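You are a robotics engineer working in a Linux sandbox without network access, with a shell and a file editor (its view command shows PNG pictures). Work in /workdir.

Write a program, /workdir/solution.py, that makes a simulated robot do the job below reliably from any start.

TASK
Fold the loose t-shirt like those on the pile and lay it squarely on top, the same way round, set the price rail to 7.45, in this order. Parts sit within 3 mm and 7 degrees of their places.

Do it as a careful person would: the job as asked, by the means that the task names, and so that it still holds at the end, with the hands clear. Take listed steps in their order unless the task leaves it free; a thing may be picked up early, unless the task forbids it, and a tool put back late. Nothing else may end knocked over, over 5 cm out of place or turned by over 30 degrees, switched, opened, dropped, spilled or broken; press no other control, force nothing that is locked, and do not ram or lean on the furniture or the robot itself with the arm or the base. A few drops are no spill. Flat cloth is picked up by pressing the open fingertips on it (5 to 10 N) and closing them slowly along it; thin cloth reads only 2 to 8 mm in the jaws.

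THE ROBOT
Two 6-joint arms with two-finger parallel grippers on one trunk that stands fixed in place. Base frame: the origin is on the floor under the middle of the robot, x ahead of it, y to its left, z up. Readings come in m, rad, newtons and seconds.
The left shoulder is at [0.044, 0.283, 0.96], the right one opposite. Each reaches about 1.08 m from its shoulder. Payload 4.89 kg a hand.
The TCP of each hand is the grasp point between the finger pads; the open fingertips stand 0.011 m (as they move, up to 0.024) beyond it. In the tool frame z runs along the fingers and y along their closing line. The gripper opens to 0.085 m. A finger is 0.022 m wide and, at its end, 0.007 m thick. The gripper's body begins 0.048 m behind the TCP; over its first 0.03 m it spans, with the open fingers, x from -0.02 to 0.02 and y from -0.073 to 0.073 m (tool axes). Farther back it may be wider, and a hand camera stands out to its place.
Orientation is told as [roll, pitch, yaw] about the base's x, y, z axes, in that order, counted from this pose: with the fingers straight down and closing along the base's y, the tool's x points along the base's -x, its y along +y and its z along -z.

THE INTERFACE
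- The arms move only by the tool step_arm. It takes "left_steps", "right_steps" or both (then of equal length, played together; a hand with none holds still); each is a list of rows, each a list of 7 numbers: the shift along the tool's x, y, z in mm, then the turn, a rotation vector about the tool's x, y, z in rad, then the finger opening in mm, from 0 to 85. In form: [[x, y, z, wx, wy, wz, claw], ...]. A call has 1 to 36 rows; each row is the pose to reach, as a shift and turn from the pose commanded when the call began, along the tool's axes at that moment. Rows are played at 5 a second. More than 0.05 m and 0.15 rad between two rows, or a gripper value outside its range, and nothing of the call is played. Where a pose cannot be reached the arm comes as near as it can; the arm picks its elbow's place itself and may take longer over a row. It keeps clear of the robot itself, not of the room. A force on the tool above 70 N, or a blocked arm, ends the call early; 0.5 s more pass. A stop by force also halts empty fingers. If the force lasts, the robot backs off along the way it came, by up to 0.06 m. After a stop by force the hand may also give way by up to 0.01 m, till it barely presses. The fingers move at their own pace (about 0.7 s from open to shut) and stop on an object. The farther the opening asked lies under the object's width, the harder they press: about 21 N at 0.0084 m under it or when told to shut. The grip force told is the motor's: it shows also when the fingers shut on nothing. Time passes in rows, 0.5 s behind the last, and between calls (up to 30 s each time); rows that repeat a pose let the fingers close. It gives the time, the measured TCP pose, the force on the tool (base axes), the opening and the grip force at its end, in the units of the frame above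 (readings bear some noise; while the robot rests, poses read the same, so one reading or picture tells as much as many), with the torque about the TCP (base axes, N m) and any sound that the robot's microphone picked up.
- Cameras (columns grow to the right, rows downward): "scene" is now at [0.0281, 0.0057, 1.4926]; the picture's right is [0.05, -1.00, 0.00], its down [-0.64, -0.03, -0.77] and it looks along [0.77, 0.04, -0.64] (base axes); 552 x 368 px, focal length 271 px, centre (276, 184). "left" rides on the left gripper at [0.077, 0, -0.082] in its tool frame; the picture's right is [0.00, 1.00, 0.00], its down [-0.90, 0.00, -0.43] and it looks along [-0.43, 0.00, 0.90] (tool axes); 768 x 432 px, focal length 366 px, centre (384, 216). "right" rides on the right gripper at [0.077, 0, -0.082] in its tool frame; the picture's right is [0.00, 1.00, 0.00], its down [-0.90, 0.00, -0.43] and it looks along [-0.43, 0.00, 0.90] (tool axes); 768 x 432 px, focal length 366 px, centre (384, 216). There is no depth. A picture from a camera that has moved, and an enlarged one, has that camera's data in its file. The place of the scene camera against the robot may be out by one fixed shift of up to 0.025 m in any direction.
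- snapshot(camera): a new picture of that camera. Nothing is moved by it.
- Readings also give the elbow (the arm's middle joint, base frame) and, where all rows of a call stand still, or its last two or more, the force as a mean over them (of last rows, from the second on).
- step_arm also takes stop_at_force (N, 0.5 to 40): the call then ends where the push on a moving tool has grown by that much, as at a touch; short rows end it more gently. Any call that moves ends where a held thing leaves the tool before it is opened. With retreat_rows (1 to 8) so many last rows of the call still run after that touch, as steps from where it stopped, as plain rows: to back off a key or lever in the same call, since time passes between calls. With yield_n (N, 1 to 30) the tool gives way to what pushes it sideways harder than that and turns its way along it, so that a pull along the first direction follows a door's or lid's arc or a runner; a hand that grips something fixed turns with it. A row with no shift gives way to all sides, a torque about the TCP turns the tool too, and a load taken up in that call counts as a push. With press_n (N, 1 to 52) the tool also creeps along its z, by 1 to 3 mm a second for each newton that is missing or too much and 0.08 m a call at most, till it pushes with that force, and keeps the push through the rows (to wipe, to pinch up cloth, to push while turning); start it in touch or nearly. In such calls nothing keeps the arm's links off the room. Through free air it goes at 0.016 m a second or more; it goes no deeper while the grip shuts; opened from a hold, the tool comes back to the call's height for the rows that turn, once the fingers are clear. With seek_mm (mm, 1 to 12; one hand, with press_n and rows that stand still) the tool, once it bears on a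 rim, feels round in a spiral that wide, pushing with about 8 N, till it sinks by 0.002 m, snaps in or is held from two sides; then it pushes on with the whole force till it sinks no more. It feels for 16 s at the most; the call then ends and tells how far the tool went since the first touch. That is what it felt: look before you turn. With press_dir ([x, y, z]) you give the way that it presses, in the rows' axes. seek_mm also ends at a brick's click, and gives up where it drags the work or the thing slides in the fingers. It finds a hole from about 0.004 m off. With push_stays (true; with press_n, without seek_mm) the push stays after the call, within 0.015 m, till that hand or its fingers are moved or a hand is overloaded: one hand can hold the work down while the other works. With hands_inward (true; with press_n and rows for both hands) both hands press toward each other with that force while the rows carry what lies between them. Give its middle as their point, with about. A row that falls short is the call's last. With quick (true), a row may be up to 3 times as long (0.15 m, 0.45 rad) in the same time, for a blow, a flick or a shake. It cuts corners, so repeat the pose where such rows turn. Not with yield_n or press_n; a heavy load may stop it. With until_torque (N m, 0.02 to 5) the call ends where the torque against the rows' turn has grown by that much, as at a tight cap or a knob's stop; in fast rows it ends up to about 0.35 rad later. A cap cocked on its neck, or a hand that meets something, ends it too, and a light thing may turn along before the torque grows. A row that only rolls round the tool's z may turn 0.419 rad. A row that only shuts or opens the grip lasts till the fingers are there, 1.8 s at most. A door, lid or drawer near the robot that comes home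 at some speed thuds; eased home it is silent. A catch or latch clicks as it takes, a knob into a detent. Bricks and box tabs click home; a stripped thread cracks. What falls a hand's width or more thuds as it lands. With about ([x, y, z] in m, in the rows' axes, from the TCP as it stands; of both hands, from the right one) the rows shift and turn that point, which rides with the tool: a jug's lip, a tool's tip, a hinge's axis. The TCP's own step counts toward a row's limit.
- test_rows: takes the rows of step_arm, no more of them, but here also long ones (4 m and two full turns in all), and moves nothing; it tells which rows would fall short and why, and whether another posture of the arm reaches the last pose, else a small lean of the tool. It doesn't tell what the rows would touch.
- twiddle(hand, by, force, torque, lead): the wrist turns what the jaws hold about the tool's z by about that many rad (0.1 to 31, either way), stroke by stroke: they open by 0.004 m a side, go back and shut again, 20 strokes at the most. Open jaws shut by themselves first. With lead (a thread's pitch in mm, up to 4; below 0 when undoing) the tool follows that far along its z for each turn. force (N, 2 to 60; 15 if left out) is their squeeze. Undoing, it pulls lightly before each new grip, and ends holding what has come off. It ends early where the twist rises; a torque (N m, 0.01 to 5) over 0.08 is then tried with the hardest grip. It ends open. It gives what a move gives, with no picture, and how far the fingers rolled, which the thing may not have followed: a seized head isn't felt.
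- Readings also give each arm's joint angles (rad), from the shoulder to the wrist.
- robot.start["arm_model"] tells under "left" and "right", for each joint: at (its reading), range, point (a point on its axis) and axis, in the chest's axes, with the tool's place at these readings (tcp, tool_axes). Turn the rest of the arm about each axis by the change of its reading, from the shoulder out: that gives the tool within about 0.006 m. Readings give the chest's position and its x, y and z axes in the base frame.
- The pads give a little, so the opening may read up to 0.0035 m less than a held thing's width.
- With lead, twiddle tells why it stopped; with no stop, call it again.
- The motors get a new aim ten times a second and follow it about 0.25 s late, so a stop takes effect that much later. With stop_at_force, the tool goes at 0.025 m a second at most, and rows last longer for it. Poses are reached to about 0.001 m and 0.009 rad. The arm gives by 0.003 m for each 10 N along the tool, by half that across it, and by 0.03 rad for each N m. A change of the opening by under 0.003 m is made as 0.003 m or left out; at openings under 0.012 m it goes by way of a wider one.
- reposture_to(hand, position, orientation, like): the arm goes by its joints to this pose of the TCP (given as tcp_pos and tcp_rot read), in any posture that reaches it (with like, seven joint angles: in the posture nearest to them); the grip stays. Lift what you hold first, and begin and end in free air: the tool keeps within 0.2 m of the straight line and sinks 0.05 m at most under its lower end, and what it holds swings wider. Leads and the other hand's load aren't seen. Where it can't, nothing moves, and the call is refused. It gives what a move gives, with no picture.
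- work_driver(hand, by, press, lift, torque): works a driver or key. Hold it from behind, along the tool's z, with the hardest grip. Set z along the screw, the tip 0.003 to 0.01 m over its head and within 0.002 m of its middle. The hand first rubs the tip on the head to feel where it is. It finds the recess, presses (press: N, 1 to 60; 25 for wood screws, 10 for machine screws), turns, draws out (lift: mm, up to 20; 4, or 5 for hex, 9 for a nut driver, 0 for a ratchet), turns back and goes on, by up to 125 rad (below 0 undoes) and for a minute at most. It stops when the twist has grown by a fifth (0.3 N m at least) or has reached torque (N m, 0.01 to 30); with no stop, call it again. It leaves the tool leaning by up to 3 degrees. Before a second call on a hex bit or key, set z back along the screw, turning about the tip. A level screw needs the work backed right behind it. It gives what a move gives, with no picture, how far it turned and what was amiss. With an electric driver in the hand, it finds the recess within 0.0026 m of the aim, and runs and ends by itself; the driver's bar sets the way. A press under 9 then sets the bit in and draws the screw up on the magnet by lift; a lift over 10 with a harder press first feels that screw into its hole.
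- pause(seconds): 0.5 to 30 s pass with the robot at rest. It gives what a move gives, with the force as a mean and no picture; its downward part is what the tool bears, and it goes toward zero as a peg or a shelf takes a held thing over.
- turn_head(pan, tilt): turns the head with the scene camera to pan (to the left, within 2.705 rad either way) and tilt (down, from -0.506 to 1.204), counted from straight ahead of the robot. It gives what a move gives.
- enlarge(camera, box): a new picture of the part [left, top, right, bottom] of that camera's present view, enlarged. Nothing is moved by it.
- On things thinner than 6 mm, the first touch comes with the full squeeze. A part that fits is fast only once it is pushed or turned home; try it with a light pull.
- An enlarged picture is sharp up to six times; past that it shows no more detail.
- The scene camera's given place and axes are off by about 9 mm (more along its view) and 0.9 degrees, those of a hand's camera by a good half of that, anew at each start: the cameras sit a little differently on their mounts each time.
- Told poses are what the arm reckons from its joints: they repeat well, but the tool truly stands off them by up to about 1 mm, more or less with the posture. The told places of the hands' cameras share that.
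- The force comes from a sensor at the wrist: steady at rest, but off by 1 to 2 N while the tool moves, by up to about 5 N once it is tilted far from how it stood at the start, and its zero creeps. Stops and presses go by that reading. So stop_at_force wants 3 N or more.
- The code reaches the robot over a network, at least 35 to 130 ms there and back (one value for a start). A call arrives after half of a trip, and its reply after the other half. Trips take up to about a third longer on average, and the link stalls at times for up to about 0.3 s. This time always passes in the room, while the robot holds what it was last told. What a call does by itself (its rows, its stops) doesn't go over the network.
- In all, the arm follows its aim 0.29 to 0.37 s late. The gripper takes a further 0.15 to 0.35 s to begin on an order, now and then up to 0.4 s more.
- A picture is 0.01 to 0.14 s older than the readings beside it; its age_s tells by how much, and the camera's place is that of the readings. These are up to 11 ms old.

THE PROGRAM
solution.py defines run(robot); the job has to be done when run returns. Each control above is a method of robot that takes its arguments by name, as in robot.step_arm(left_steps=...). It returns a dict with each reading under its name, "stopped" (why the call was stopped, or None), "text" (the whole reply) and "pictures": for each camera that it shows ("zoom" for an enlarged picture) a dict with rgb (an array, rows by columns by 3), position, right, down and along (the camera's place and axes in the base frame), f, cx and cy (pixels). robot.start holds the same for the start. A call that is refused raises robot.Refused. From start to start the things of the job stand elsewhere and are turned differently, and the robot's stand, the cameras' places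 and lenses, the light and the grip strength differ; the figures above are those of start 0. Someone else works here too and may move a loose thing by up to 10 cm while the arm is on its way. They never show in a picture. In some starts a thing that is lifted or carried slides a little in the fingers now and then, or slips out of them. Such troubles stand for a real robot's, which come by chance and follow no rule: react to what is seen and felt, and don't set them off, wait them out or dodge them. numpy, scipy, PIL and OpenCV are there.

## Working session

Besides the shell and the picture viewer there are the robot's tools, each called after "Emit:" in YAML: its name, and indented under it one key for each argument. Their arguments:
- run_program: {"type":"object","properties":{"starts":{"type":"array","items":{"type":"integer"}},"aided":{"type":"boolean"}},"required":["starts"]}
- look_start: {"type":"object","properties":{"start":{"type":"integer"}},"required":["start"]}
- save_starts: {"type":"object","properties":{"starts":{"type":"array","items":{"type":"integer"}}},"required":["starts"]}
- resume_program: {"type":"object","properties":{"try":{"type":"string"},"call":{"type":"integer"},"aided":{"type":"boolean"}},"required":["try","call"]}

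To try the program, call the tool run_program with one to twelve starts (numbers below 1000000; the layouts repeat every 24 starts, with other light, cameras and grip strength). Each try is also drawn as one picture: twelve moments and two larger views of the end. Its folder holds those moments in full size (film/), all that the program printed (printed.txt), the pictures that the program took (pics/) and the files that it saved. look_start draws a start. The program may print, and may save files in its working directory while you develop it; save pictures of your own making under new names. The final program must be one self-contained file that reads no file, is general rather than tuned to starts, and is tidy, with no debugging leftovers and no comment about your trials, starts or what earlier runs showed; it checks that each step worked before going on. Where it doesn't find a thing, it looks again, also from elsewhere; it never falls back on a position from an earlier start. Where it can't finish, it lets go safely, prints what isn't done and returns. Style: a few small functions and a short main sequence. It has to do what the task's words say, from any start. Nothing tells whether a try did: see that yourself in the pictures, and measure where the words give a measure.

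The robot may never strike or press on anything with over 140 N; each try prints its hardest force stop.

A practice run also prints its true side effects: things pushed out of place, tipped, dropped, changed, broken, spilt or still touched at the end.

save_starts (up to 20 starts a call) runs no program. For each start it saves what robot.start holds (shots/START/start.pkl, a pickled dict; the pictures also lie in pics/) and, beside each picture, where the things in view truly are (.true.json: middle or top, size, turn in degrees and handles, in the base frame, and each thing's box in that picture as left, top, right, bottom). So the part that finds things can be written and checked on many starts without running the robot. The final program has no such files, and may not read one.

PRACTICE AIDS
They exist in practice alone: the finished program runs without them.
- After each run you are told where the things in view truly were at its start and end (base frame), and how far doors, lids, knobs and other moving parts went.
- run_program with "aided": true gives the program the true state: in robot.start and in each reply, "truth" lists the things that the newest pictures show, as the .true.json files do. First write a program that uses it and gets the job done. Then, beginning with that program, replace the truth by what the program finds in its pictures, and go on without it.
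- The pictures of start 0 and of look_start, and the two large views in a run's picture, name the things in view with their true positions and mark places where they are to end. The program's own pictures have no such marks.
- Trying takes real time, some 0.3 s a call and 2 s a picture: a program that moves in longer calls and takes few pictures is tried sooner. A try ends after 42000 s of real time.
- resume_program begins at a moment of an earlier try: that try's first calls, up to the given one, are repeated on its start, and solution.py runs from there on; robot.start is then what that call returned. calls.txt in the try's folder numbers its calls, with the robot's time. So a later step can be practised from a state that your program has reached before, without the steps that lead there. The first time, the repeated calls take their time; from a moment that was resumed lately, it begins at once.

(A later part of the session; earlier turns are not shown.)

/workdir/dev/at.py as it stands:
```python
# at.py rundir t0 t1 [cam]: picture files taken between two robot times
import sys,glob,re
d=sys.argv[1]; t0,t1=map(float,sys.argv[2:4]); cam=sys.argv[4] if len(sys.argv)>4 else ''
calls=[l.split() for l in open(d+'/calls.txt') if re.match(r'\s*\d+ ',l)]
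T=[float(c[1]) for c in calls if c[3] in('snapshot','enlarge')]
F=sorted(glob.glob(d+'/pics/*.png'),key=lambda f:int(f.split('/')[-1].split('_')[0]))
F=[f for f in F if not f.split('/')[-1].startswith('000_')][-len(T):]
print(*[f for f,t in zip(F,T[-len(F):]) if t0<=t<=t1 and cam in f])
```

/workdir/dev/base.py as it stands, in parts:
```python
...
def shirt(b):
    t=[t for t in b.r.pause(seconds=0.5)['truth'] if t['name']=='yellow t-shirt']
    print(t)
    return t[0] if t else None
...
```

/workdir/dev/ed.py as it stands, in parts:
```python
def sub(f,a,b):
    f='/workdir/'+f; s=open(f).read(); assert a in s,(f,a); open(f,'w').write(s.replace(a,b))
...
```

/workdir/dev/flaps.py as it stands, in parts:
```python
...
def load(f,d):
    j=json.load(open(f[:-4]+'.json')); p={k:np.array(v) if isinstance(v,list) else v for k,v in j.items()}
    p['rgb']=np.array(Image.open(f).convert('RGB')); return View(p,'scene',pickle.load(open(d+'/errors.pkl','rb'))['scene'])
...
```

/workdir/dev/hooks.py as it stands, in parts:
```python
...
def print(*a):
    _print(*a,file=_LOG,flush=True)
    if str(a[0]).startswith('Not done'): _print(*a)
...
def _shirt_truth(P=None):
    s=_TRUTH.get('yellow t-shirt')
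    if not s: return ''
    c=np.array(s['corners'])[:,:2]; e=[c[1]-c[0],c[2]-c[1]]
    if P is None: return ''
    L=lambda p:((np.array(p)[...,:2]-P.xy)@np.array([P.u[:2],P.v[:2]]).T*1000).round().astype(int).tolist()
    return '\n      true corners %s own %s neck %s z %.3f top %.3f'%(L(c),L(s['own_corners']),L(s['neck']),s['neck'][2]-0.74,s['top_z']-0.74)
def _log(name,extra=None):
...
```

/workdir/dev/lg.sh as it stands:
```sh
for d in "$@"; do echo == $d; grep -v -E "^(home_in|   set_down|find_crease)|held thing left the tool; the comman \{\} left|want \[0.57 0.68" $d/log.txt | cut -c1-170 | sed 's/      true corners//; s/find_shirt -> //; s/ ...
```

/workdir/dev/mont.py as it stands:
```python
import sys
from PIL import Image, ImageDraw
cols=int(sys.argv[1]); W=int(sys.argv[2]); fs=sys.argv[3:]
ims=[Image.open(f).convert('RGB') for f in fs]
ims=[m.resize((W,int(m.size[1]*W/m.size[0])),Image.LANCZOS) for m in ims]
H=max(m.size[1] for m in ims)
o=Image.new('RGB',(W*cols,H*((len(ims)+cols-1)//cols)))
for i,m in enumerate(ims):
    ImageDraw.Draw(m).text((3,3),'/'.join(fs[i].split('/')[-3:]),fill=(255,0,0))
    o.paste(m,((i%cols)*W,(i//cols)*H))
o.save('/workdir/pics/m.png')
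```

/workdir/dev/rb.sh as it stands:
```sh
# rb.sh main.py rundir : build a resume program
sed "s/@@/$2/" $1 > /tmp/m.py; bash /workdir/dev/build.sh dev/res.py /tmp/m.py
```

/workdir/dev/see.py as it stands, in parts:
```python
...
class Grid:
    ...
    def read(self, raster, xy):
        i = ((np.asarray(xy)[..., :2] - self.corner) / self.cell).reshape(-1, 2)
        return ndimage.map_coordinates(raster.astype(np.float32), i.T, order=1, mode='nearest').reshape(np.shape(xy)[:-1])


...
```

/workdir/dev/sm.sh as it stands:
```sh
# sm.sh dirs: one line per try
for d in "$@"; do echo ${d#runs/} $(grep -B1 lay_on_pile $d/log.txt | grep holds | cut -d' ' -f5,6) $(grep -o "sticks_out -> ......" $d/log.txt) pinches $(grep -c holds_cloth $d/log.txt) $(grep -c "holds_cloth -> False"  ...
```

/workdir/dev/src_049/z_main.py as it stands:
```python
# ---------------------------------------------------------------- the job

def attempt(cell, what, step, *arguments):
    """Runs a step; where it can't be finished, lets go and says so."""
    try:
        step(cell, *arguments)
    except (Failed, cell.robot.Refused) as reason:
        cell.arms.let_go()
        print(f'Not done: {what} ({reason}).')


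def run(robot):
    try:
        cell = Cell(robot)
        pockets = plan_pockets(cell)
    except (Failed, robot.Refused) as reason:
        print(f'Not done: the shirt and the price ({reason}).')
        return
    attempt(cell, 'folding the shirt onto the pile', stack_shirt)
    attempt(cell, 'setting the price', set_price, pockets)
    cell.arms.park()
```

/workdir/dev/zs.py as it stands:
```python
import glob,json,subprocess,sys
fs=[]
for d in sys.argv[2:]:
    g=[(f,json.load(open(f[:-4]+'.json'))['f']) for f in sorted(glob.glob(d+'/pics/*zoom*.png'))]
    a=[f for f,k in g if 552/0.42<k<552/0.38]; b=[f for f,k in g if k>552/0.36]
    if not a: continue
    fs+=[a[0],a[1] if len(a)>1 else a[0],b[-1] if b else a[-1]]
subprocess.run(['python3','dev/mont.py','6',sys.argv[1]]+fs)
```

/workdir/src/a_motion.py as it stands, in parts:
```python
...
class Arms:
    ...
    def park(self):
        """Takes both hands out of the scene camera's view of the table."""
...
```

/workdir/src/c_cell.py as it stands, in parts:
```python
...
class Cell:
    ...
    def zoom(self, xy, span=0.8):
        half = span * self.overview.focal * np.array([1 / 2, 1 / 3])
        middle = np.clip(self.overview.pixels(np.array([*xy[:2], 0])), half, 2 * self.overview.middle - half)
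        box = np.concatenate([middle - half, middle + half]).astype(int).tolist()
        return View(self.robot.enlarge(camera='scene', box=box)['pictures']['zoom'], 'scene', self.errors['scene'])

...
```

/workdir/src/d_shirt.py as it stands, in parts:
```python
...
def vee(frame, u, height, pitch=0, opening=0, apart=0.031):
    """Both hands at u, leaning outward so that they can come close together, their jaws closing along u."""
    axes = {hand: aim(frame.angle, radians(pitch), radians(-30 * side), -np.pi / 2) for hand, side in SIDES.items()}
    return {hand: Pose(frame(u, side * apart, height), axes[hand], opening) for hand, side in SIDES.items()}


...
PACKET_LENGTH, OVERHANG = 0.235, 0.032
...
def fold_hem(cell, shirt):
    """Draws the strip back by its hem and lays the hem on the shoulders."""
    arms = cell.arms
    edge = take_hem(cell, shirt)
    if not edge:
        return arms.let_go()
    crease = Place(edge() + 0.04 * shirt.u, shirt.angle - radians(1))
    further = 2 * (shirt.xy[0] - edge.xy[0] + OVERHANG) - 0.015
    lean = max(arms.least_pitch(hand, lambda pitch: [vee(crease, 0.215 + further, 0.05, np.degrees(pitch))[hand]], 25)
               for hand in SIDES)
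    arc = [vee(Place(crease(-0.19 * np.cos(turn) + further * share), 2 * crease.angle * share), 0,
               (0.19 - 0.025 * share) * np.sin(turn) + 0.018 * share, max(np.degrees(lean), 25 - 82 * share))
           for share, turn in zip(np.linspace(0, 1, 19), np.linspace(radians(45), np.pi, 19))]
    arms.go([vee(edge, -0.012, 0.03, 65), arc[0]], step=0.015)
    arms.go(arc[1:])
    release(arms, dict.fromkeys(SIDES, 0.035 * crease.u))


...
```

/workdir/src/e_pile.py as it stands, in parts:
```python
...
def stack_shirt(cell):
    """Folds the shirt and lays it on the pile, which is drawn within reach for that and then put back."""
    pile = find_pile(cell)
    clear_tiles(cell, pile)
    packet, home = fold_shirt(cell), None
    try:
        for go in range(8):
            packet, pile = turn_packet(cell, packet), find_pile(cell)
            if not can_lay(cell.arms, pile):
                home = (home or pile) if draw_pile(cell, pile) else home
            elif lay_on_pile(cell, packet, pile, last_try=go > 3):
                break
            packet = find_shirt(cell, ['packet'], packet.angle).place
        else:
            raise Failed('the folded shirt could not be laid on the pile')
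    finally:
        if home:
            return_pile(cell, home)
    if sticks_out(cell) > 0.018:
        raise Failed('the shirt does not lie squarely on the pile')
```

```bash
cd /workdir; bash dev/sm.sh runs/052*; bash dev/lg.sh runs/052_start1011 | head -50; grep -h "set_down" runs/052*/log.txt | grep "0.033\]" | cut -c1-80; python3 dev/zs.py 280 runs/052*
```

```text
052_start1006 4.7 4.5 sticks_out -> 0.0074 pinches 6 0 seatfail 0 takefail 0 lying 0 fish 0 moved 0 rss 237
052_start1009 4.5 4.5 sticks_out -> 0.0143 pinches 6 0 seatfail 0 takefail 0 lying 0 fish 0 moved 0 rss 241
052_start1011 5.2 5.9 sticks_out -> 0.0077 pinches 6 0 seatfail 0 takefail 0 lying 0 fish 0 moved 0 rss 242
052_start1013 4.8 5.1 sticks_out -> 0.0041 pinches 6 0 seatfail 0 takefail 0 lying 0 fish 0 moved 0 rss 240
052_start1024 3.9 5.1 sticks_out -> 0.0026 pinches 6 0 seatfail 0 takefail 0 lying 1 fish 0 moved 0 rss 240
052_start1056 4.8 4.8 sticks_out -> 0.0049 pinches 6 0 seatfail 0 takefail 1 lying 0 fish 1 moved 0 rss 238
052_start2000 4.3 5.2 sticks_out -> 0.0073 pinches 6 0 seatfail 0 takefail 0 lying 0 fish 0 moved 0 rss 237
052_start2002 5.1 6.0 sticks_out -> 0.0052 pinches 6 0 seatfail 0 takefail 0 lying 0 fish 0 moved 0 rss 240
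== runs/052_start1011
find_pile -> (0.982 -0.107 -20.2) t=36 
open 0.8mm (0.730 0.370 -6.7) t=185 
open 1.6mm (0.702 0.252 5.2) t=200 
True t=209 3.7 1.9 apart 0.1655
half 2.2mm (0.701 0.244 5.7) t=222 
half 2.7mm (0.727 0.127 18.3) t=236 
True t=246 4.1 4.1 apart 0.1582
strip 3.4mm (0.733 0.120 19.7) t=259 
strip 3.8mm (0.605 0.127 -0.9) t=272 
True t=282 6.3 6.7 apart 0.0310
packet 5.3mm (0.827 0.112 -5.0) t=299 
packet 8.4mm (0.756 0.180 171.2) t=316 
find_pile -> (0.981 -0.107 -20.2) t=316 
draw_pile -> True t=325 
packet 8.5mm (0.756 0.179 171.1) t=329 
find_pile -> (0.959 -0.063 -2.0) t=329 
draw_pile -> True t=340 
packet 8.6mm (0.755 0.180 171.2) t=344 
find_pile -> (0.955 -0.057 -1.5) t=344 
draw_pile -> True t=353 
packet 7.3mm (0.749 0.178 172.7) t=357 
find_pile -> (0.953 -0.056 -1.8) t=357 
True t=367 5.9 7.0 apart 0.0335
True t=367 5.9 7.0 apart 0.0335
True t=376 5.2 5.9 apart 0.0310
lay_on_pile -> True t=387 
find_pile -> (0.952 -0.051 2.1) t=391 
find_pile -> (0.971 -0.116 -0.1) t=406 
find_pile -> (0.971 -0.116 0.0) t=406 
sticks_out -> 0.00772018179492751 t=406 rss 242
  NOT ARRIVED t=440 stopped in row 5 (right hand): it sank and bears again or is held fro {'press_n': 5 'seek_mm': 4} right want [ 0.769 -0.084  0.054] got [ 0.771 -0.0
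seat_tile -> True t=440 foot 0.0091 w 14.8
seat_tile -> True t=473 foot 0.0132 w 14.8
seat_tile -> True t=509 foot 0.0136 w 14.8
seat_tile -> True t=544 foot 0.0135 w 14.8
seat_tile -> True t=578 foot 0.0127 w 14.8
unseated -> [] t=584 rss 242
   set_down right [ 0.706 -0.102  0.033] short by 0.0004 [-0.4, -0.5, 1.4] w 14.
   set_down right [ 0.656 -0.118  0.033] short by -0.0004 [0.0, -0.8, 1.2] w 14.
   set_down right [ 0.792 -0.248  0.033] short by -0.0008 [-0.2, 0.1, 2.2] w 14.
   set_down right [ 0.782 -0.31   0.033] short by -0.0011 [0.7, 0.0, 0.8] w 14.7
   set_down right [ 0.646 -0.124  0.033] short by 0.0765 [0.7, -0.1, 0.4] w 6.7 
   set_down right [ 0.87  -0.278  0.033] short by -0.0001 [-0.1, 0.0, 0.7] w 14.
   set_down left [ 0.758 -0.002  0.033] short by -0.0002 [0.2, 0.1, 0.6] w 14.8 
   set_down right [ 0.796 -0.318  0.033] short by 0.0003 [-0.2, 0.0, 1.2] w 14.8
   set_down right [ 0.702 -0.072  0.033] short by 0.0001 [-0.3, 0.3, 1.1] w 14.7
   set_down left [ 0.804 -0.03   0.033] short by -0.0013 [0.5, -0.2, 1.1] w 14.7
   set_down right [ 0.804 -0.29   0.033] short by 0.0767 [-0.5, -0.2, -0.2] w 6.
   set_down right [ 0.878 -0.342  0.033] short by 0.0009 [-0.5, -0.2, 0.7] w 14.
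   set_down right [ 0.692 -0.356  0.033] short by 0.0003 [-0.6, -0.2, 1.0] w 14.
   set_down right [ 0.754 -0.072  0.033] short by 0.0043 [0.0, 0.2, 0.9] w 14.8 
   set_down right [ 0.708 -0.424  0.033] short by 0.0003 [-0.3, -0.2, 0.8] w 14.
   set_down right [ 0.822 -0.46   0.033] short by 0.0006 [-0.1, 0.7, 1.0] w 14.8
   set_down right [ 0.642 -0.138  0.033] short by 0.0015 [-0.1, 0.1, 0.6] w 14.8
   set_down right [ 0.754 -0.322  0.033] short by 0.0021 [0.4, 0.0, -0.2] w 14.7
   set_down right [ 0.854 -0.314  0.033] short by 0.0015 [-0.3, -0.3, 0.3] w 14.
   set_down left [ 0.698 -0.046  0.033] short by 0.0038 [-0.7, -0.1, 1.1] w 14.7
   set_down right [ 0.724 -0.374  0.033] short by 0.0051 [-0.2, -0.2, -0.5] w 14
   set_down right [ 0.694 -0.072  0.033] short by 0.0066 [0.0, -0.1, 0.1] w 14.7
```

View /workdir/pics/m.png

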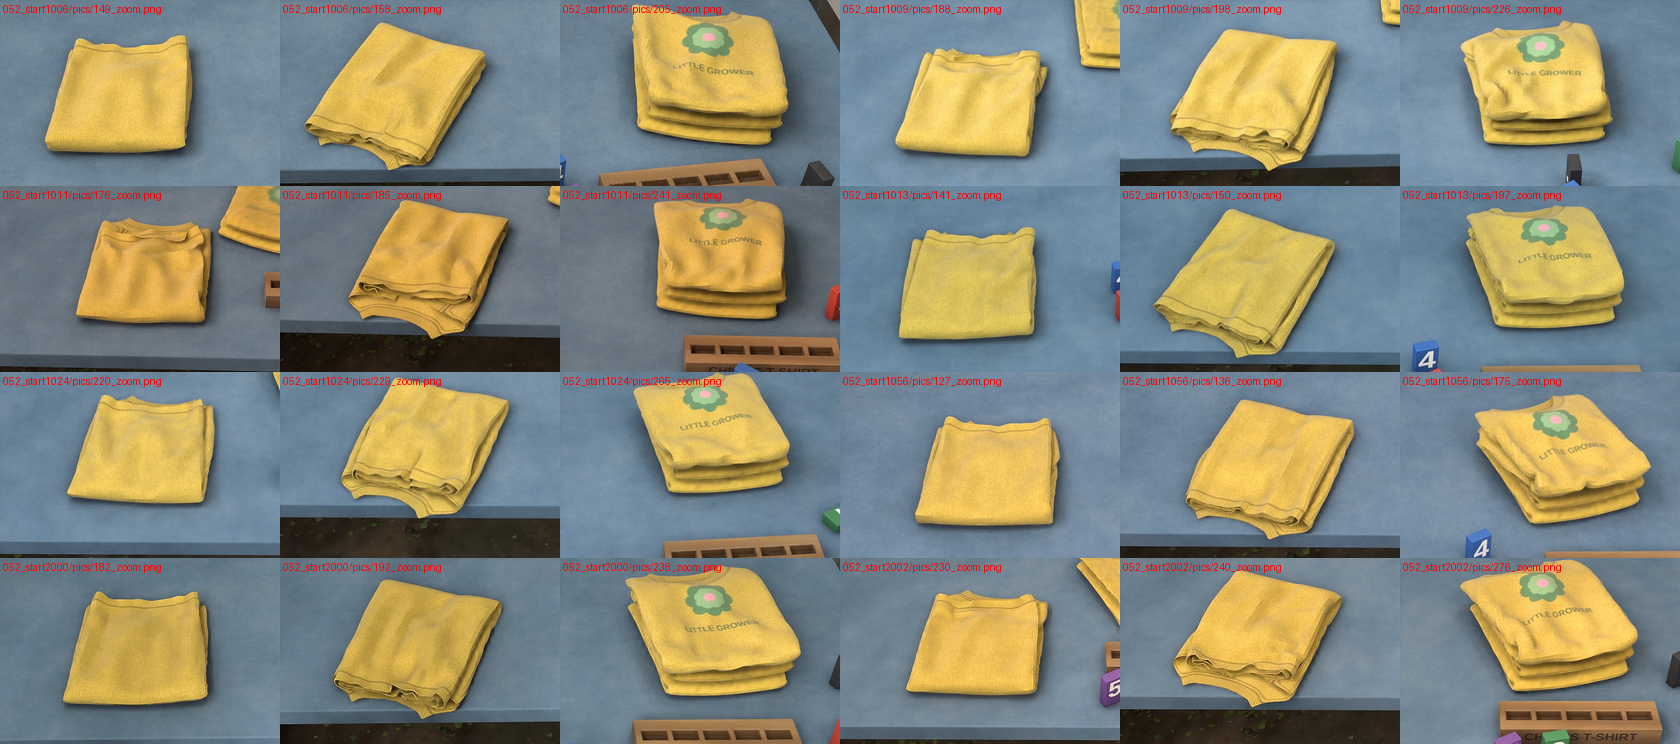

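```bash
cd /workdir; python3 - <<'EOF'
import glob,re,pickle,ast,numpy as np
for d in sorted(glob.glob('runs/0[2-5]*')):
    try: L=open(d+'/log.txt').read().split('\n'); c=pickle.load(open(d+'/cell.pkl','rb'))
    except Exception: continue
    if int(d[5:8])<36: continue
    S=[i for i,l in enumerate(L) if 'find_shirt -> strip' in l]; P=[i for i,l in enumerate(L) if 'find_shirt -> packet' in l]
    if not S or not P: continue
    s=L[S[-1]]; x=float(re.search(r'\((\S+)',s)[1])
    out='%s edge %.3f over %4.0f'%(d[5:],c[0],1000*(c[0]-x))
    def tr(l):
        m=re.search(r'corners (\[\[.*?\]\]) own (\[\[.*?\]\]) neck (\[.*?\])',l)
        return m and [np.array(ast.literal_eval(g)) for g in m.groups()]
    a,b=tr(L[S[-1]+1]),tr(L[P[0]+1])
    if a and b: out+=' strip hem %3.0f neck %3.0f | packet crease %4.0f hem %3.0f neck %3.0f  L %3.0f gap %3.0f'%(a[1][:2,0].mean(),a[2][0],np.sort(b[0][:,0])[:2].mean(),b[1][:2,0].mean(),b[2][0],b[2][0]-np.sort(b[0][:,0])[:2].mean(),b[2][0]-b[1][:2,0].mean())
    print(out, re.search(r'\(.*\)',L[P[0]])[0])
EOF
```

```text
036_start1009 edge 0.597 over   27 (0.785 0.168 -1.6)
036_start1010 edge 0.599 over   30 (0.795 0.160 0.8)
036_start1011 edge 0.649 over   40 (0.831 0.113 -1.1)
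036_start1016 edge 0.599 over   37 (0.774 0.162 0.1)
036_start1017 edge 0.599 over   26 (0.793 0.169 -0.9)
036_start1018 edge 0.647 over   43 (0.811 0.116 1.2)
036_start1019 edge 0.597 over   26 (0.773 0.159 3.4)
036_start1020 edge 0.599 over   27 (0.782 0.158 0.7)
036_start1024 edge 0.599 over   37 (0.776 0.164 2.5)
036_start1025 edge 0.599 over   27 (0.780 0.156 3.5)
036_start1026 edge 0.599 over   36 (0.776 0.161 4.5)
045_start1032 edge 0.599 over   26 (0.775 0.156 0.1)
045_start1034 edge 0.599 over   31 (0.788 0.158 1.1)
045_start1035 edge 0.649 over   39 (0.830 0.118 -0.9)
045_start1036 edge 0.597 over   34 (0.765 0.160 -1.5)
045_start1039 edge 0.599 over   33 (0.795 0.163 0.9)
045_start1040 edge 0.599 over   27 (0.775 0.161 1.0)
045_start1045 edge 0.599 over   30 (0.771 0.163 0.1)
045_start1046 edge 0.597 over   25 (0.777 0.161 1.2)
045_start1047 edge 0.599 over   31 (0.787 0.168 -0.1)
045_start1051 edge 0.649 over   43 (0.826 0.119 -1.3)
046_start1056 edge 0.599 over   31 strip hem   8 neck 428 | packet crease -116 hem  86 neck  94  L 210 gap   8 (0.781 0.160 0.4)
046_start1063 edge 0.601 over   28 strip hem   6 neck 424 | packet crease -118 hem  81 neck  89  L 207 gap   8 (0.784 0.164 0.6)
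046_start1066 edge 0.649 over   38 strip hem  22 neck 438 | packet crease -118 hem  72 neck 101  L 219 gap  30 (0.828 0.116 -3.5)
046_start1069 edge 0.599 over   26 strip hem   6 neck 426 | packet crease -120 hem  84 neck  88  L 208 gap   4 (0.788 0.167 -0.9)
046_start1071 edge 0.599 over   24 strip hem   8 neck 430 | packet crease -120 hem  79 neck  89  L 210 gap  10 (0.799 0.162 -2.7)
046_start1072 edge 0.599 over   26 strip hem   6 neck 423 | packet crease -116 hem  85 neck  86  L 202 gap   1 (0.783 0.161 3.6)
047_start1056 edge 0.599 over   31 strip hem  14 neck 430 | packet crease -120 hem  79 neck  88  L 208 gap   9 (0.778 0.161 0.4)
047_start1063 edge 0.601 over   28 strip hem   4 neck 425 | packet crease -118 hem  82 neck  84  L 202 gap   2 (0.775 0.165 1.9)
047_start1066 edge 0.649 over   39 strip hem  17 neck 437 | packet crease -115 hem  78 neck 100  L 215 gap  22 (0.828 0.119 2.2)
047_start1069 edge 0.599 over   28 strip hem   8 neck 426 | packet crease -116 hem  82 neck  85  L 202 gap   3 (0.787 0.154 -0.8)
047_start1071 edge 0.599 over   29 strip hem   7 neck 432 | packet crease -123 hem  78 neck  90  L 213 gap  12 (0.793 0.164 0.6)
052_start1006 edge 0.599 over   27 (0.780 0.159 0.6)
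052_start1009 edge 0.597 over   29 (0.790 0.163 -5.2)
052_start1011 edge 0.649 over   44 (0.827 0.112 -5.0)
052_start1013 edge 0.599 over   25 (0.779 0.153 3.9)
052_start1024 edge 0.599 over   34 (0.783 0.162 -3.1)
052_start1056 edge 0.599 over   27 (0.771 0.157 1.0)
052_start2000 edge 0.599 over   28 (0.769 0.160 0.6)
052_start2002 edge 0.649 over   41 (0.823 0.121 -1.8)
```

```bash
cd /workdir; grep -v -E "find_shirt|holds_cloth|left want" runs/052_start1024/log.txt | cut -c1-180 | head -50; grep -v -E "find_shirt|holds_cloth|left want" runs/052_start1056/log.txt | cut -c1-180 | grep -B3 -A8 TAKE; grep -c draw_pile runs/04[5-7]*/log.txt runs/036*/log.txt runs/052*/log.txt | cut -d: -f2 | sort | uniq -c; python3 - <<'EOF'
from PIL import Image,ImageDraw
import glob,subprocess
d='runs/052_start1024'
fs=subprocess.run(['python3','dev/at.py',d,'170','300','zoom'],capture_output=True,text=True).stdout.split()
print(len(fs)); fs=fs[:6]+[d+'/pics/265_zoom.png',d+'/pics/267_zoom.png']
import os
fs=[f for f in fs if os.path.exists(f)]
W,H=460,307
m=Image.new('RGB',(4*W,2*H))
for i,f in enumerate(fs):
    im=Image.open(f).resize((W,H)); ImageDraw.Draw(im).text((3,3),f.split('/')[-1]); m.paste(im,(W*(i%4),H*(i//4)))
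m.save('pics/m.png')
EOF
```

```text
find_pile -> (0.974 -0.119 9.8) t=35 
   set_down left [ 0.804 -0.03   0.033] short by -0.0013 [0.5, -0.2, 1.1] w 14.7 (left hand): the force on the tool changed 
home_in green -> up 1.4mm (0.805 -0.031 120.7) t=106 
  NOT ARRIVED t=115 stopped in row 12 (right hand): the held thing left the tool; the comm {} right want [ 0.804 -0.29   0.11 ] got [ 0.803 -0.18   0.11 ]
   set_down right [ 0.804 -0.29   0.033] short by 0.0767 [-0.5, -0.2, -0.2] w 6.9  (right hand): the held thing left the tool
home_in green -> FLAT 0.6mm (0.788 -0.076 114.9) t=132 
   set_down right [ 0.804 -0.29   0.003] short by -0.0001 [-0.8, -0.3, 1.2] w 30.0 (right hand): the force on the tool changed
home_in red -> up 1.7mm (0.627 0.051 86.1) t=178 
   set_down right [ 0.878 -0.342  0.033] short by 0.0009 [-0.5, -0.2, 0.7] w 14.7 (right hand): the force on the tool changed
home_in blue -> up 0.9mm (0.755 0.029 62.3) t=226 
   set_down right [ 0.692 -0.356  0.033] short by 0.0003 [-0.6, -0.2, 1.0] w 14.7 (right hand): the force on the tool changed
find_pile -> (0.974 -0.119 9.8) t=388 
draw_pile -> True t=397 
find_pile -> (0.960 -0.081 9.4) t=401 
find_crease -> (0.818 0.161 -15.5) t=401 
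lay_on_pile -> True t=432 
find_pile -> (0.956 -0.077 12.8) t=436 
find_pile -> (0.971 -0.119 13.4) t=451 
find_pile -> (0.971 -0.120 12.6) t=451 
sticks_out -> 0.0026325044309315608 t=451 rss 240
home_in green -> FLAT 0.8mm (0.804 -0.291 119.9) t=458 
toward_top green -> (0.804 -0.291 299.9) t=462 
   set_down right [0.688 0.036 0.025] short by -0.0011 [-0.8, -0.8, 0.8] w 30.0 (right hand): the force on the tool changed
home_in red -> up 0.7mm (0.877 -0.341 119.4) t=498 
   set_down right [ 0.715 -0.105  0.046] short by 0.0125 [-0.1, -0.1, -0.2] w 14.7 (right hand): the force on the tool changed
  NOT ARRIVED t=522 stopped in row 5 (right hand): it sank and bears again, or is held fro {'press_n': 5, 'seek_mm': 4} right want [ 0.715 -0.106  0.058] got [ 0.715 -0.105  0.047]
seat_tile -> True t=522 foot 0.0145 w 14.7
home_in black -> up 1.8mm (0.723 -0.312 126.7) t=535 
   set_down right [ 0.718 -0.142  0.046] short by -0.0005 [-0.4, 0.2, 1.7] w 14.7  (right hand): the force on the tool change
seat_tile -> True t=553 foot 0.0125 w 14.7
home_in blue -> up 0.8mm (0.691 -0.357 120.5) t=575 
   set_down right [ 0.721 -0.18   0.046] short by 0.0117 [0.1, -0.8, 1.0] w 14.7 (right hand): the force on the tool changed
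  NOT ARRIVED t=600 stopped in row 5 (right hand): it sank and bears again, or is held fro {'press_n': 5, 'seek_mm': 4} right want [ 0.721 -0.18   0.057] got [ 0.721 -0.179  0.046]
seat_tile -> True t=600 foot 0.0129 w 14.7
home_in purple -> up 1.8mm (0.736 -0.390 72.2) t=615 
   set_down right [ 0.723 -0.215  0.046] short by 0.0103 [0.1, -0.9, 0.9] w 14.7 (right hand): the force on the tool changed
  NOT ARRIVED t=639 stopped in row 5 (right hand): it sank and bears again, or is held fro {'press_n': 5, 'seek_mm': 4} right want [ 0.723 -0.215  0.056] got [ 0.724 -0.215  0.045]
seat_tile -> True t=639 foot 0.0125 w 14.7
unseated -> ['green'] t=646 rss 240
home_in green -> up 1.1mm (0.686 0.035 89.8) t=660 
   set_down right [ 0.712 -0.063  0.046] short by 0.0111 [-0.4, -0.8, 0.7] w 14.7 (right hand): the force on the tool changed
  NOT ARRIVED t=685 stopped in row 5 (right hand): it sank and bears again, or is held fro {'press_n': 5, 'seek_mm': 4} right want [ 0.713 -0.064  0.057] got [ 0.714 -0.063  0.045]
seat_tile -> True t=685 foot 0.0125 w 14.7
unseated -> [] t=691 rss 240
  NOT ARRIVED t=339 stopped in row 5 (right hand): it sank and bears again, or is held fro {'press_n': 5, 'seek_mm': 4} right want [ 0.723 -0.181  0.056] got [ 0.727 -0.181  0.043]
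seat_tile -> True t=339 foot 0.0096 w 14.8
home_in red -> up 0.9mm (0.650 -0.093 43.4) t=353 
   TAKE FAILED right [ 0.65  -0.093  0.033] 9.6
  NOT ARRIVED t=361 stopped in row 1 (right hand): the held thing left the tool; the comma {} right want [ 0.57 -0.58  0.26] got [ 0.649 -0.098  0.112]
   set_down right [0.688 0.    0.004] short by 0.0002 [-0.2, 0.2, 0.9] w 14.8  (right hand): the force on the tool change
fish_out red -> None t=401 
home_in black -> up 1.5mm (0.646 -0.343 60.0) t=421 
   set_down right [ 0.727 -0.255  0.046] short by 0.0092 [-0.3, 1.4, -0.7] w 14.8 (right hand): the force on the tool changed
seat_tile -> True t=441 foot 0.0137 w 14.8
home_in blue -> up 0.5mm (0.754 -0.072 119.9) t=454 
   set_down right [ 0.726 -0.293  0.046] short by 0.0182 [0.0, -0.6, 0.9] w 14.8 (right hand): the force on the tool changed
      8 0
     33 1
      1 3
10
```

View /workdir/pics/m.png

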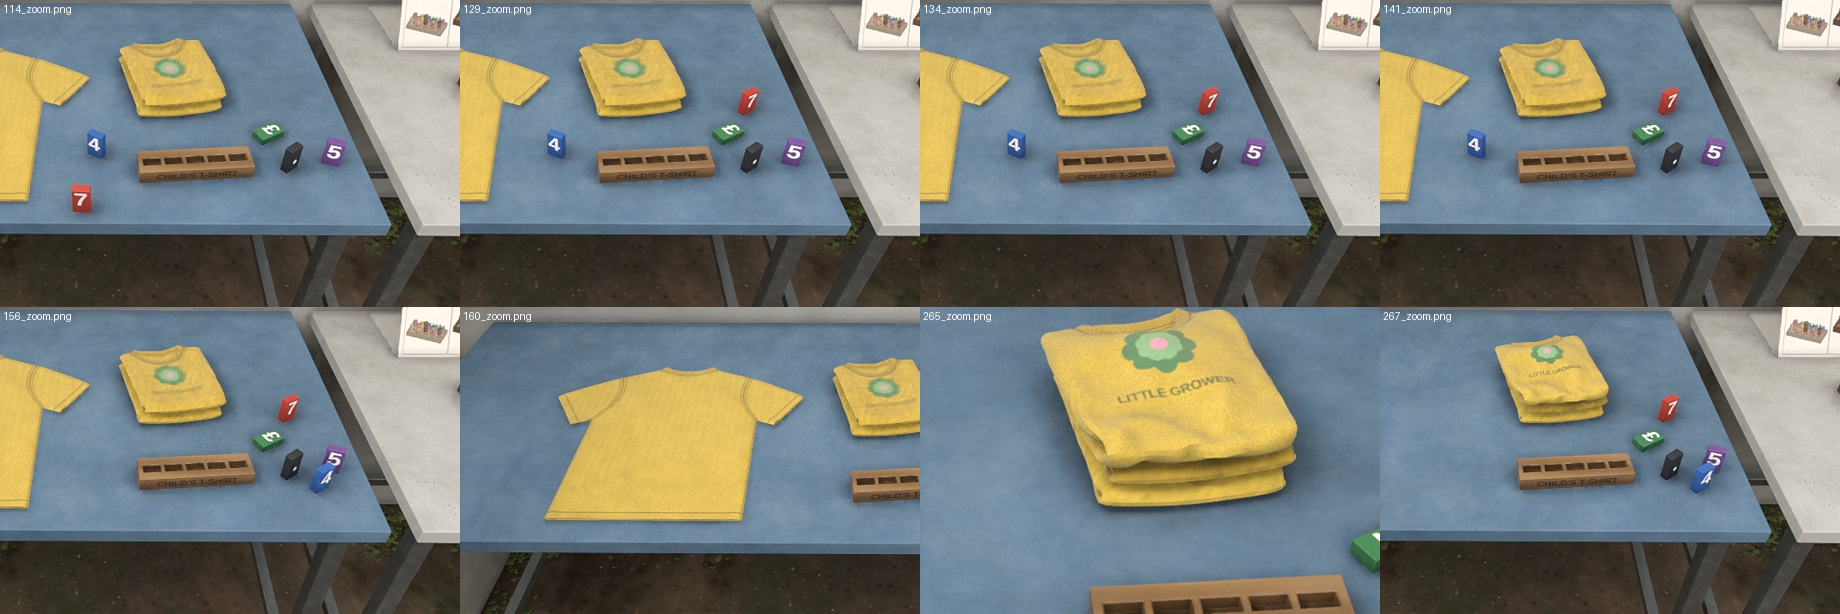

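```bash
cd /workdir; cat > /tmp/e.py <<'EOF'
import sys; sys.path.insert(0,'/workdir/dev')
from ed import *
D='src/d_shirt.py'
sub(D,"    further = 2 * (shirt.xy[0] - edge.xy[0] + OVERHANG) - 0.015\n","")
sub(D,"vee(crease, 0.215 + further, 0.05,","vee(crease, 0.208, 0.05,")
sub(D,"crease(-0.19 * np.cos(turn) + further * share)","crease(-0.19 * np.cos(turn) - 0.007 * share)")
sub('src/e_pile.py','for go in range(8):','for go in range(10):')
sub('src/e_pile.py','last_try=go > 3','last_try=go > 4')
EOF
python3 /tmp/e.py; sed -n '/^def fold_hem/,/^def work_line/p' src/d_shirt.py
cat > dev/g13.py <<'EOF'
_lay=lay_on_pile
def lay_on_pile(cell,packet,pile,last_try):
    r=_lay(cell,packet,pile,last_try)
    if r:
        cell.arms.park(); cell.zoom(pile.xy,0.35); print('LAID',_shirt_truth(pile))
    return r
EOF
sed -e '/setting the price/d' src/z_main.py >> dev/g13.py; bash dev/build.sh dev/g13.py
```

```text
def fold_hem(cell, shirt):
    """Draws the strip back by its hem and lays the hem on the shoulders."""
    arms = cell.arms
    edge = take_hem(cell, shirt)
    if not edge:
        return arms.let_go()
    crease = Place(edge() + 0.04 * shirt.u, shirt.angle - radians(1))
    lean = max(arms.least_pitch(hand, lambda pitch: [vee(crease, 0.208, 0.05, np.degrees(pitch))[hand]], 25)
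               for hand in SIDES)
    arc = [vee(Place(crease(-0.19 * np.cos(turn) - 0.007 * share), 2 * crease.angle * share), 0,
               (0.19 - 0.025 * share) * np.sin(turn) + 0.018 * share, max(np.degrees(lean), 25 - 82 * share))
           for share, turn in zip(np.linspace(0, 1, 19), np.linspace(radians(45), np.pi, 19))]
    arms.go([vee(edge, -0.012, 0.03, 65), arc[0]], step=0.015)
    arms.go(arc[1:])
    release(arms, dict.fromkeys(SIDES, 0.035 * crease.u))


def work_line(cell):
```

Emit:
run_program:
  starts: [1011,2002,1035,1018,1024,1026,1036,1051]
  aided: true

```text
start 1011: the program ran to its end; ended at 396 s after 198 calls; force stops 0; side effects: none; picture: runs/053_start1011/film.png
truly, at the start (base frame, m): yellow t-shirt middle [0.959, 0.345, 0.742], its own corners (two of the hem, then the upper outer ends) [[0.709, 0.207, 0.742], [0.749, 0.538, 0.742], [1.104, 0.582, 0.743], [1.043, 0.081, 0.743]], the middle of its top edge [1.161, 0.32, 0.742], 100% lying open; price rail middle [0.77, -0.16, 0.753], turned -90.0 degrees; green pound tile middle [0.691, -0.195, 0.766], turned 0.0 degrees; red seven tile middle [0.714, -0.028, 0.766], turned -56.0 degrees; black point tile middle [0.698, -0.274, 0.766], turned -115.0 degrees; blue four tile middle [0.707, -0.133, 0.766], turned -127.0 degrees; purple five tile middle [0.811, 0.099, 0.766], turned -137.0 degrees; folded yellow t-shirt middle [0.98, -0.108, 0.771], turned -108.0 degrees; folded yellow t-shirt middle [0.978, -0.103, 0.75], turned -111.0 degrees
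truly, at the end (base frame, m): yellow t-shirt middle [0.959, -0.115, 0.796], its own corners (two of the hem, then the upper outer ends) [[1.059, -0.05, 0.79], [1.046, -0.136, 0.789], [1.016, -0.11, 0.793], [1.006, -0.136, 0.805]], the middle of its top edge [1.073, -0.117, 0.782], 28% lying open; price rail middle [0.77, -0.16, 0.753], turned -90.0 degrees; green pound tile middle [0.691, -0.195, 0.766], turned 0.0 degrees; red seven tile middle [0.87, -0.278, 0.766], turned -60.0 degrees; black point tile middle [0.698, -0.274, 0.766], turned -115.0 degrees; blue four tile middle [0.707, -0.133, 0.766], turned -127.0 degrees; purple five tile middle [0.797, -0.317, 0.766], turned -60.0 degrees; blue seed tube middle [0.786, -0.75, 0.769], turned -90.0 degrees; dust blower middle [0.786, -0.816, 0.782], turned -90.0 degrees; soil tamper middle [0.853, -0.75, 0.775], turned -90.0 degrees; purple seed tube middle [0.719, -0.882, 0.769], turned -90.0 degrees; yellow seed tube middle [0.853, -0.816, 0.769], turned -90.0 degrees

start 2002: the program ran to its end; ended at 482 s after 241 calls; force stops 0; side effects: none; picture: runs/053_start2002/film.png
truly, at the start (base frame, m): yellow t-shirt middle [0.923, 0.347, 0.742], its own corners (two of the hem, then the upper outer ends) [[0.668, 0.218, 0.742], [0.721, 0.547, 0.742], [1.076, 0.578, 0.743], [0.996, 0.08, 0.742]], the middle of its top edge [1.123, 0.315, 0.742], 100% lying open; price rail middle [0.763, -0.166, 0.753], turned -90.0 degrees; green pound tile middle [0.702, -0.129, 0.766], turned 102.0 degrees; red seven tile middle [0.713, 0.069, 0.766], turned 101.0 degrees; black point tile middle [0.792, 0.025, 0.766], turned -130.0 degrees; blue four tile middle [0.853, 0.121, 0.766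], turned 116.0 degrees; purple five tile middle [0.745, -0.013, 0.766], turned -91.0 degrees
truly, at the end (base frame, m): yellow t-shirt middle [0.948, -0.149, 0.795], its own corners (two of the hem, then the upper outer ends) [[1.028, -0.081, 0.787], [1.038, -0.152, 0.795], [0.999, -0.136, 0.788], [0.996, -0.165, 0.802]], the middle of its top edge [1.062, -0.12, 0.783], 28% lying open; price rail middle [0.763, -0.166, 0.753], turned -90.0 degrees; green pound tile middle [0.702, -0.129, 0.766], turned 102.0 degrees; red seven tile middle [0.748, -0.321, 0.766], turned -60.0 degrees; black point tile middle [0.848, -0.314, 0.766], turned 120.0 degrees; blue four tile middle [0.689, -0.072, 0.766], turned -60.0 degrees; purple five tile middle [0.72, -0.375, 0.766], turned 120.0 degrees; blue seed tube middle [0.786, -0.75, 0.769], turned -90.0 degrees; dust blower middle [0.786, -0.816, 0.782], turned -90.0 degrees; soil tamper middle [0.853, -0.75, 0.775], turned -90.0 degrees; purple seed tube middle [0.719, -0.882, 0.769], turned -90.0 degrees

start 1035: the program ran to its end; ended at 399 s after 192 calls; force stops 0; side effects: none; picture: runs/053_start1035/film.png
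truly, at the start (base frame, m): yellow t-shirt middle [0.959, 0.345, 0.742], its own corners (two of the hem, then the upper outer ends) [[0.709, 0.207, 0.742], [0.749, 0.538, 0.742], [1.104, 0.582, 0.743], [1.043, 0.081, 0.743]], the middle of its top edge [1.161, 0.32, 0.742], 100% lying open; price rail middle [0.77, -0.16, 0.753], turned -90.0 degrees; green pound tile middle [0.691, -0.195, 0.766], turned 0.0 degrees; red seven tile middle [0.714, -0.028, 0.766], turned -56.0 degrees; black point tile middle [0.698, -0.274, 0.766], turned -115.0 degrees; blue four tile middle [0.707, -0.133, 0.766], turned -127.0 degrees; purple five tile middle [0.811, 0.099, 0.766], turned -137.0 degrees; folded yellow t-shirt middle [0.98, -0.108, 0.771], turned -108.0 degrees
truly, at the end (base frame, m): yellow t-shirt middle [0.968, -0.118, 0.795], its own corners (two of the hem, then the upper outer ends) [[1.055, -0.062, 0.785], [1.042, -0.145, 0.796], [1.018, -0.131, 0.797], [1.022, -0.113, 0.797]], the middle of its top edge [1.08, -0.131, 0.783], 29% lying open; price rail middle [0.77, -0.16, 0.753], turned -90.0 degrees; green pound tile middle [0.691, -0.195, 0.766], turned 0.0 degrees; red seven tile middle [0.872, -0.276, 0.766], turned -60.0 degrees; black point tile middle [0.698, -0.274, 0.766], turned -115.0 degrees; blue four tile middle [0.707, -0.133, 0.766], turned -127.0 degrees; purple five tile middle [0.797, -0.318, 0.766], turned -60.0 degrees; blue seed tube middle [0.786, -0.75, 0.769], turned -90.0 degrees; dust blower middle [0.786, -0.816, 0.782], turned -90.0 degrees; soil tamper middle [0.853, -0.75, 0.775], turned -90.0 degrees; purple seed tube middle [0.719, -0.882, 0.769], turned -90.0 degrees; yellow seed tube middle [0.853, -0.816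, 0.769], turned -90.0 degrees

start 1018: the program ran to its end; ended at 490 s after 243 calls; force stops 0; side effects: none; picture: runs/053_start1018/film.png
truly, at the start (base frame, m): yellow t-shirt middle [0.923, 0.347, 0.742], its own corners (two of the hem, then the upper outer ends) [[0.668, 0.218, 0.742], [0.721, 0.547, 0.742], [1.076, 0.578, 0.743], [0.996, 0.08, 0.742]], the middle of its top edge [1.123, 0.315, 0.742], 100% lying open; price rail middle [0.763, -0.166, 0.753], turned -90.0 degrees; green pound tile middle [0.702, -0.129, 0.766], turned 102.0 degrees; red seven tile middle [0.713, 0.069, 0.766], turned 101.0 degrees; black point tile middle [0.792, 0.025, 0.766], turned -130.0 degrees; blue four tile middle [0.853, 0.121, 0.766], turned 116.0 degrees; purple five tile middle [0.745, -0.013, 0.766], turned -91.0 degrees; folded yellow t-shirt middle [0.955, -0.144, 0.771], turned -66.0 degrees; folded yellow t-shirt middle [0.952, -0.143, 0.75], turned -69.0 degrees
truly, at the end (base frame, m): yellow t-shirt middle [0.943, -0.145, 0.794], its own corners (two of the hem, then the upper outer ends) [[1.017, -0.061, 0.789], [1.033, -0.149, 0.793], [0.983, -0.12, 0.787], [0.996, -0.149, 0.797]], the middle of its top edge [1.054, -0.113, 0.783], 29% lying open; price rail middle [0.763, -0.166, 0.753], turned -90.0 degrees; green pound tile middle [0.702, -0.129, 0.766], turned 102.0 degrees; red seven tile middle [0.75, -0.32, 0.766], turned -60.0 degrees; black point tile middle [0.85, -0.314, 0.766], turned 120.0 degrees; blue four tile middle [0.721, -0.369, 0.766], turned -60.0 degrees; purple five tile middle [0.856, -0.381, 0.766], turned 120.0 degrees; blue seed tube middle [0.786, -0.75, 0.769], turned -90.0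 degrees; dust blower middle [0.786, -0.816, 0.782], turned -90.0 degrees; soil tamper middle [0.853, -0.75, 0.775], turned -90.0 degrees; purple seed tube middle [0.719, -0.882, 0.769], turned -90.0 degrees; yellow seed tube middle [0.853, -0.816, 0.769], turned -90.0 degrees

start 1024: the program ran to its end; ended at 446 s after 224 calls; force stops 0; side effects: none; picture: runs/053_start1024/film.png
truly, at the start (base frame, m): yellow t-shirt middle [0.874, 0.31, 0.742], its own corners (two of the hem, then the upper outer ends) [[0.643, 0.143, 0.742], [0.643, 0.476, 0.742], [0.989, 0.562, 0.743], [0.989, 0.057, 0.743]], the middle of its top edge [1.077, 0.31, 0.742], 100% lying open; price rail middle [0.719, -0.143, 0.753], turned -86.0 degrees; green pound tile middle [0.778, 0.112, 0.766], turned 104.0 degrees; red seven tile middle [0.627, 0.052, 0.766], turned 86.0 degrees; black point tile middle [0.723, -0.312, 0.766], turned 127.0 degrees; blue four tile middle [0.756, 0.031, 0.766], turned 62.0 degrees; purple five tile middle [0.737, -0.389, 0.766], turned -108.0 degrees
truly, at the end (base frame, m): yellow t-shirt middle [0.964, -0.119, 0.796], its own corners (two of the hem, then the upper outer ends) [[1.032, -0.032, 0.786], [1.052, -0.13, 0.788], [1.023, -0.112, 0.795], [1.011, -0.118, 0.81]], the middle of its top edge [1.076, -0.099, 0.783], 29% lying open; price rail middle [0.719, -0.143, 0.753], turned -86.0 degrees; green pound tile middle [0.804, -0.29, 0.766], turned 120.0 degrees; red seven tile middle [0.692, -0.355, 0.766], turned -60.0 degrees; black point tile middle [0.723, -0.312, 0.766], turned 127.0 degrees; blue four tile middle [0.829, -0.366, 0.766], turned -60.0 degrees; purple five tile middle [0.737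, -0.389, 0.766], turned -108.0 degrees; blue seed tube middle [0.736, -0.75, 0.769], turned -90.0 degrees; soil tamper middle [0.803, -0.75, 0.775], turned -90.0 degrees; dust blower middle [0.736, -0.816, 0.782], turned -90.0 degrees; purple seed tube middle [0.669, -0.882, 0.769], turned -90.0 degrees; yellow seed tube middle [0.803, -0.816, 0.769], turned -90.0 degrees; red seed tube middle [0.736, -0.882, 0.769], turned -90.0 degrees

start 1026: the program ran to its end; ended at 375 s after 194 calls; force stops 0; side effects: none; picture: runs/053_start1026/film.png
truly, at the start (base frame, m): yellow t-shirt middle [0.877, 0.276, 0.742], its own corners (two of the hem, then the upper outer ends) [[0.632, 0.13, 0.742], [0.661, 0.462, 0.742], [1.013, 0.518, 0.743], [0.97, 0.015, 0.743]], the middle of its top edge [1.079, 0.259, 0.742], 100% lying open; price rail middle [0.688, -0.239, 0.753], turned -82.0 degrees; green pound tile middle [0.615, -0.188, 0.766], turned 96.0 degrees; red seven tile middle [0.658, 0.014, 0.766], turned 24.0 degrees; black point tile middle [0.62, -0.302, 0.766], turned -112.0 degrees; blue four tile middle [0.731, -0.015, 0.766], turned -138.0 degrees; purple five tile middle [0.768, -0.471, 0.766], turned 59.0 degrees; folded yellow t-shirt middle [0.969, -0.275, 0.771], turned -121.0 degrees; folded yellow t-shirt middle [0.967, -0.267, 0.75], turned -124.0 degrees
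truly, at the end (base frame, m): yellow t-shirt middle [0.959, -0.27, 0.793], its own corners (two of the hem, then the upper outer ends) [[1.051, -0.28, 0.79], [0.999, -0.341, 0.792], [0.997, -0.32, 0.79], [0.992, -0.303, 0.803]], the middle of its top edge [1.064, -0.318, 0.783], 29% lying open; price rail middle [0.688, -0.239, 0.753], turned -82.0 degrees; green pound tile middle [0.615, -0.188, 0.766], turned 96.0 degrees; red seven tile middle [0.709, -0.073, 0.766], turned -60.0 degrees; black point tile middle [0.62, -0.302, 0.766], turned -112.0 degrees; blue four tile middle [0.751, -0.396, 0.766], turned 120.0 degrees; purple five tile middle [0.768, -0.471, 0.766], turned 59.0 degrees; blue seed tube middle [0.736, -0.85, 0.769], turned -90.0 degrees; soil tamper middle [0.803, -0.85, 0.775], turned -90.0 degrees

start 1036: the program ran to its end; ended at 252 s after 123 calls; force stops 0; side effects: none; picture: runs/053_start1036/film.png
truly, at the start (base frame, m): yellow t-shirt middle [0.87, 0.229, 0.742], its own corners (two of the hem, then the upper outer ends) [[0.641, 0.059, 0.742], [0.636, 0.392, 0.742], [0.981, 0.483, 0.743], [0.989, -0.022, 0.743]], the middle of its top edge [1.073, 0.232, 0.742], 100% lying open; price rail middle [0.699, -0.239, 0.753], turned -87.0 degrees; green pound tile middle [0.635, -0.165, 0.766], turned 38.0 degrees; red seven tile middle [0.624, -0.299, 0.766], turned -43.0 degrees; black point tile middle [0.667, -0.406, 0.766], turned -137.0 degrees; blue four tile middle [0.664, -0.105, 0.766], turned 39.0 degrees; purple five tile middle [0.619, -0.372, 0.766], turned 88.0 degrees
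truly, at the end (base frame, m): yellow t-shirt middle [0.891, -0.195, 0.796], its own corners (two of the hem, then the upper outer ends) [[0.992, -0.135, 0.785], [0.956, -0.233, 0.803], [0.932, -0.232, 0.797], [0.941, -0.207, 0.803]], the middle of its top edge [1.001, -0.216, 0.783], 29% lying open; price rail middle [0.699, -0.239, 0.753], turned -87.0 degrees; green pound tile middle [0.635, -0.165, 0.766], turned 38.0 degrees; red seven tile middle [0.624, -0.299, 0.766], turned -43.0 degrees; black point tile middle [0.667, -0.406, 0.766], turned -137.0 degrees; blue four tile middle [0.664, -0.105, 0.766], turned 39.0 degrees; purple five tile middle [0.619, -0.372, 0.766], turned 88.0 degrees; blue seed tube middle [0.736, -0.85, 0.769], turned -90.0 degrees; soil tamper middle [0.803, -0.85, 0.775], turned -90.0 degrees

start 1051: the program ran to its end; ended at 396 s after 202 calls; force stops 0; side effects: none; picture: runs/053_start1051/film.png
truly, at the start (base frame, m): yellow t-shirt middle [0.963, 0.315, 0.742], its own corners (two of the hem, then the upper outer ends) [[0.711, 0.182, 0.742], [0.757, 0.512, 0.742], [1.112, 0.549, 0.743], [1.042, 0.049, 0.743]], the middle of its top edge [1.164, 0.287, 0.742], 100% lying open; price rail middle [0.762, -0.227, 0.753], turned -96.0 degrees; green pound tile middle [0.681, -0.164, 0.766], turned -146.0 degrees; red seven tile middle [0.732, 0.049, 0.766], turned -17.0 degrees; black point tile middle [0.721, -0.018, 0.766], turned -178.0 degrees; blue four tile middle [0.825, -0.391, 0.766], turned -132.0 degrees; purple five tile middle [0.782, -0.016, 0.766], turned 28.0 degrees
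truly, at the end (base frame, m): yellow t-shirt middle [0.965, -0.212, 0.794], its own corners (two of the hem, then the upper outer ends) [[1.062, -0.18, 0.79], [1.049, -0.252, 0.789], [1.024, -0.205, 0.793], [0.989, -0.239, 0.798]], the middle of its top edge [1.076, -0.231, 0.783], 28% lying open; price rail middle [0.762, -0.227, 0.753], turned -96.0 degrees; green pound tile middle [0.681, -0.164, 0.766], turned -146.0 degrees; red seven tile middle [0.758, -0.074, 0.766], turned -60.0 degrees; black point tile middle [0.749, -0.383, 0.766], turned 120.0 degrees; blue four tile middle [0.825, -0.391, 0.766], turned -132.0 degrees; purple five tile middle [0.707, -0.098, 0.766], turned -60.0 degrees; blue seed tube middle [0.786, -0.8, 0.769], turned -90.0 degrees; soil tamper middle [0.853, -0.8, 0.775], turned -90.0 degrees; dust blower middle [0.786, -0.866, 0.782], turned -90.0 degrees
```

```bash
cd /workdir; for d in runs/053*; do echo ${d#runs/} $(grep -A1 "^LAID" $d/log.txt | tail -1 | sed 's/true corners//' | tr -d ',') $(grep -o "sticks_out -> ......" $d/log.txt) draws $(grep -c draw_pile $d/log.txt); done; python3 - <<'EOF'
from PIL import Image,ImageDraw
import glob
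W,H=420,280
ds=sorted(glob.glob('runs/053*'))
m=Image.new('RGB',(4*W,2*H))
for i,d in enumerate(ds):
    f=sorted(glob.glob(d+'/pics/*zoom.png'))[-1]
    im=Image.open(f).resize((W,H),Image.LANCZOS); ImageDraw.Draw(im).text((3,3),d[-4:]); m.paste(im,(W*(i%4),H*(i//4)))
m.save('pics/m.png')
EOF
```

```text
053_start1011 [[-104 -78] [103 -89] [96 99] [-109 82]] own [[89 75] [80 -12] [49 12] [40 -14]] neck [106 10] z 0.042 top 0.078 sticks_out -> 0.0104 draws 2
053_start1018 [[-117 -83] [94 -101] [88 99] [-107 86]] own [[83 60] [74 -28] [35 14] [38 -18]] neck [104 0] z 0.043 top 0.079 sticks_out -> 0.0084 draws 1
053_start1024 [[-103 -79] [99 -97] [92 99] [-112 83]] own [[73 77] [75 -23] [49 0] [36 -4]] neck [104 3] z 0.043 top 0.080 sticks_out -> 0.0095 draws 2
053_start1026 [[-110 -83] [105 -91] [101 101] [-108 92]] own [[76 40] [58 -28] [45 -10] [38 -10]] neck [111 9] z 0.043 top 0.077 sticks_out -> 0.0114 draws 1
053_start1035 [[-112 -89] [98 -100] [95 93] [-105 78]] own [[73 63] [69 -21] [43 -9] [44 10]] neck [105 -4] z 0.043 top 0.077 sticks_out -> 0.0088 draws 1
053_start1036 [[-106 -80] [107 -80] [91 107] [-108 90]] own [[78 87] [62 -17] [39 -20] [42 6]] neck [102 10] z 0.043 top 0.077 sticks_out -> 0.0099 draws 1
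053_start1051 [[-111 -82] [101 -96] [84 96] [-114 78]] own [[74 52] [78 -20] [43 19] [17 -21]] neck [100 6] z 0.043 top 0.076 sticks_out -> 0.0120 draws 1
053_start2002 [[-116 -81] [102 -89] [102 83] [-104 82]] own [[85 40] [73 -31] [41 -4] [29 -31]] neck [107 -8] z 0.043 top 0.075 sticks_out -> 0.0040 draws 1
```

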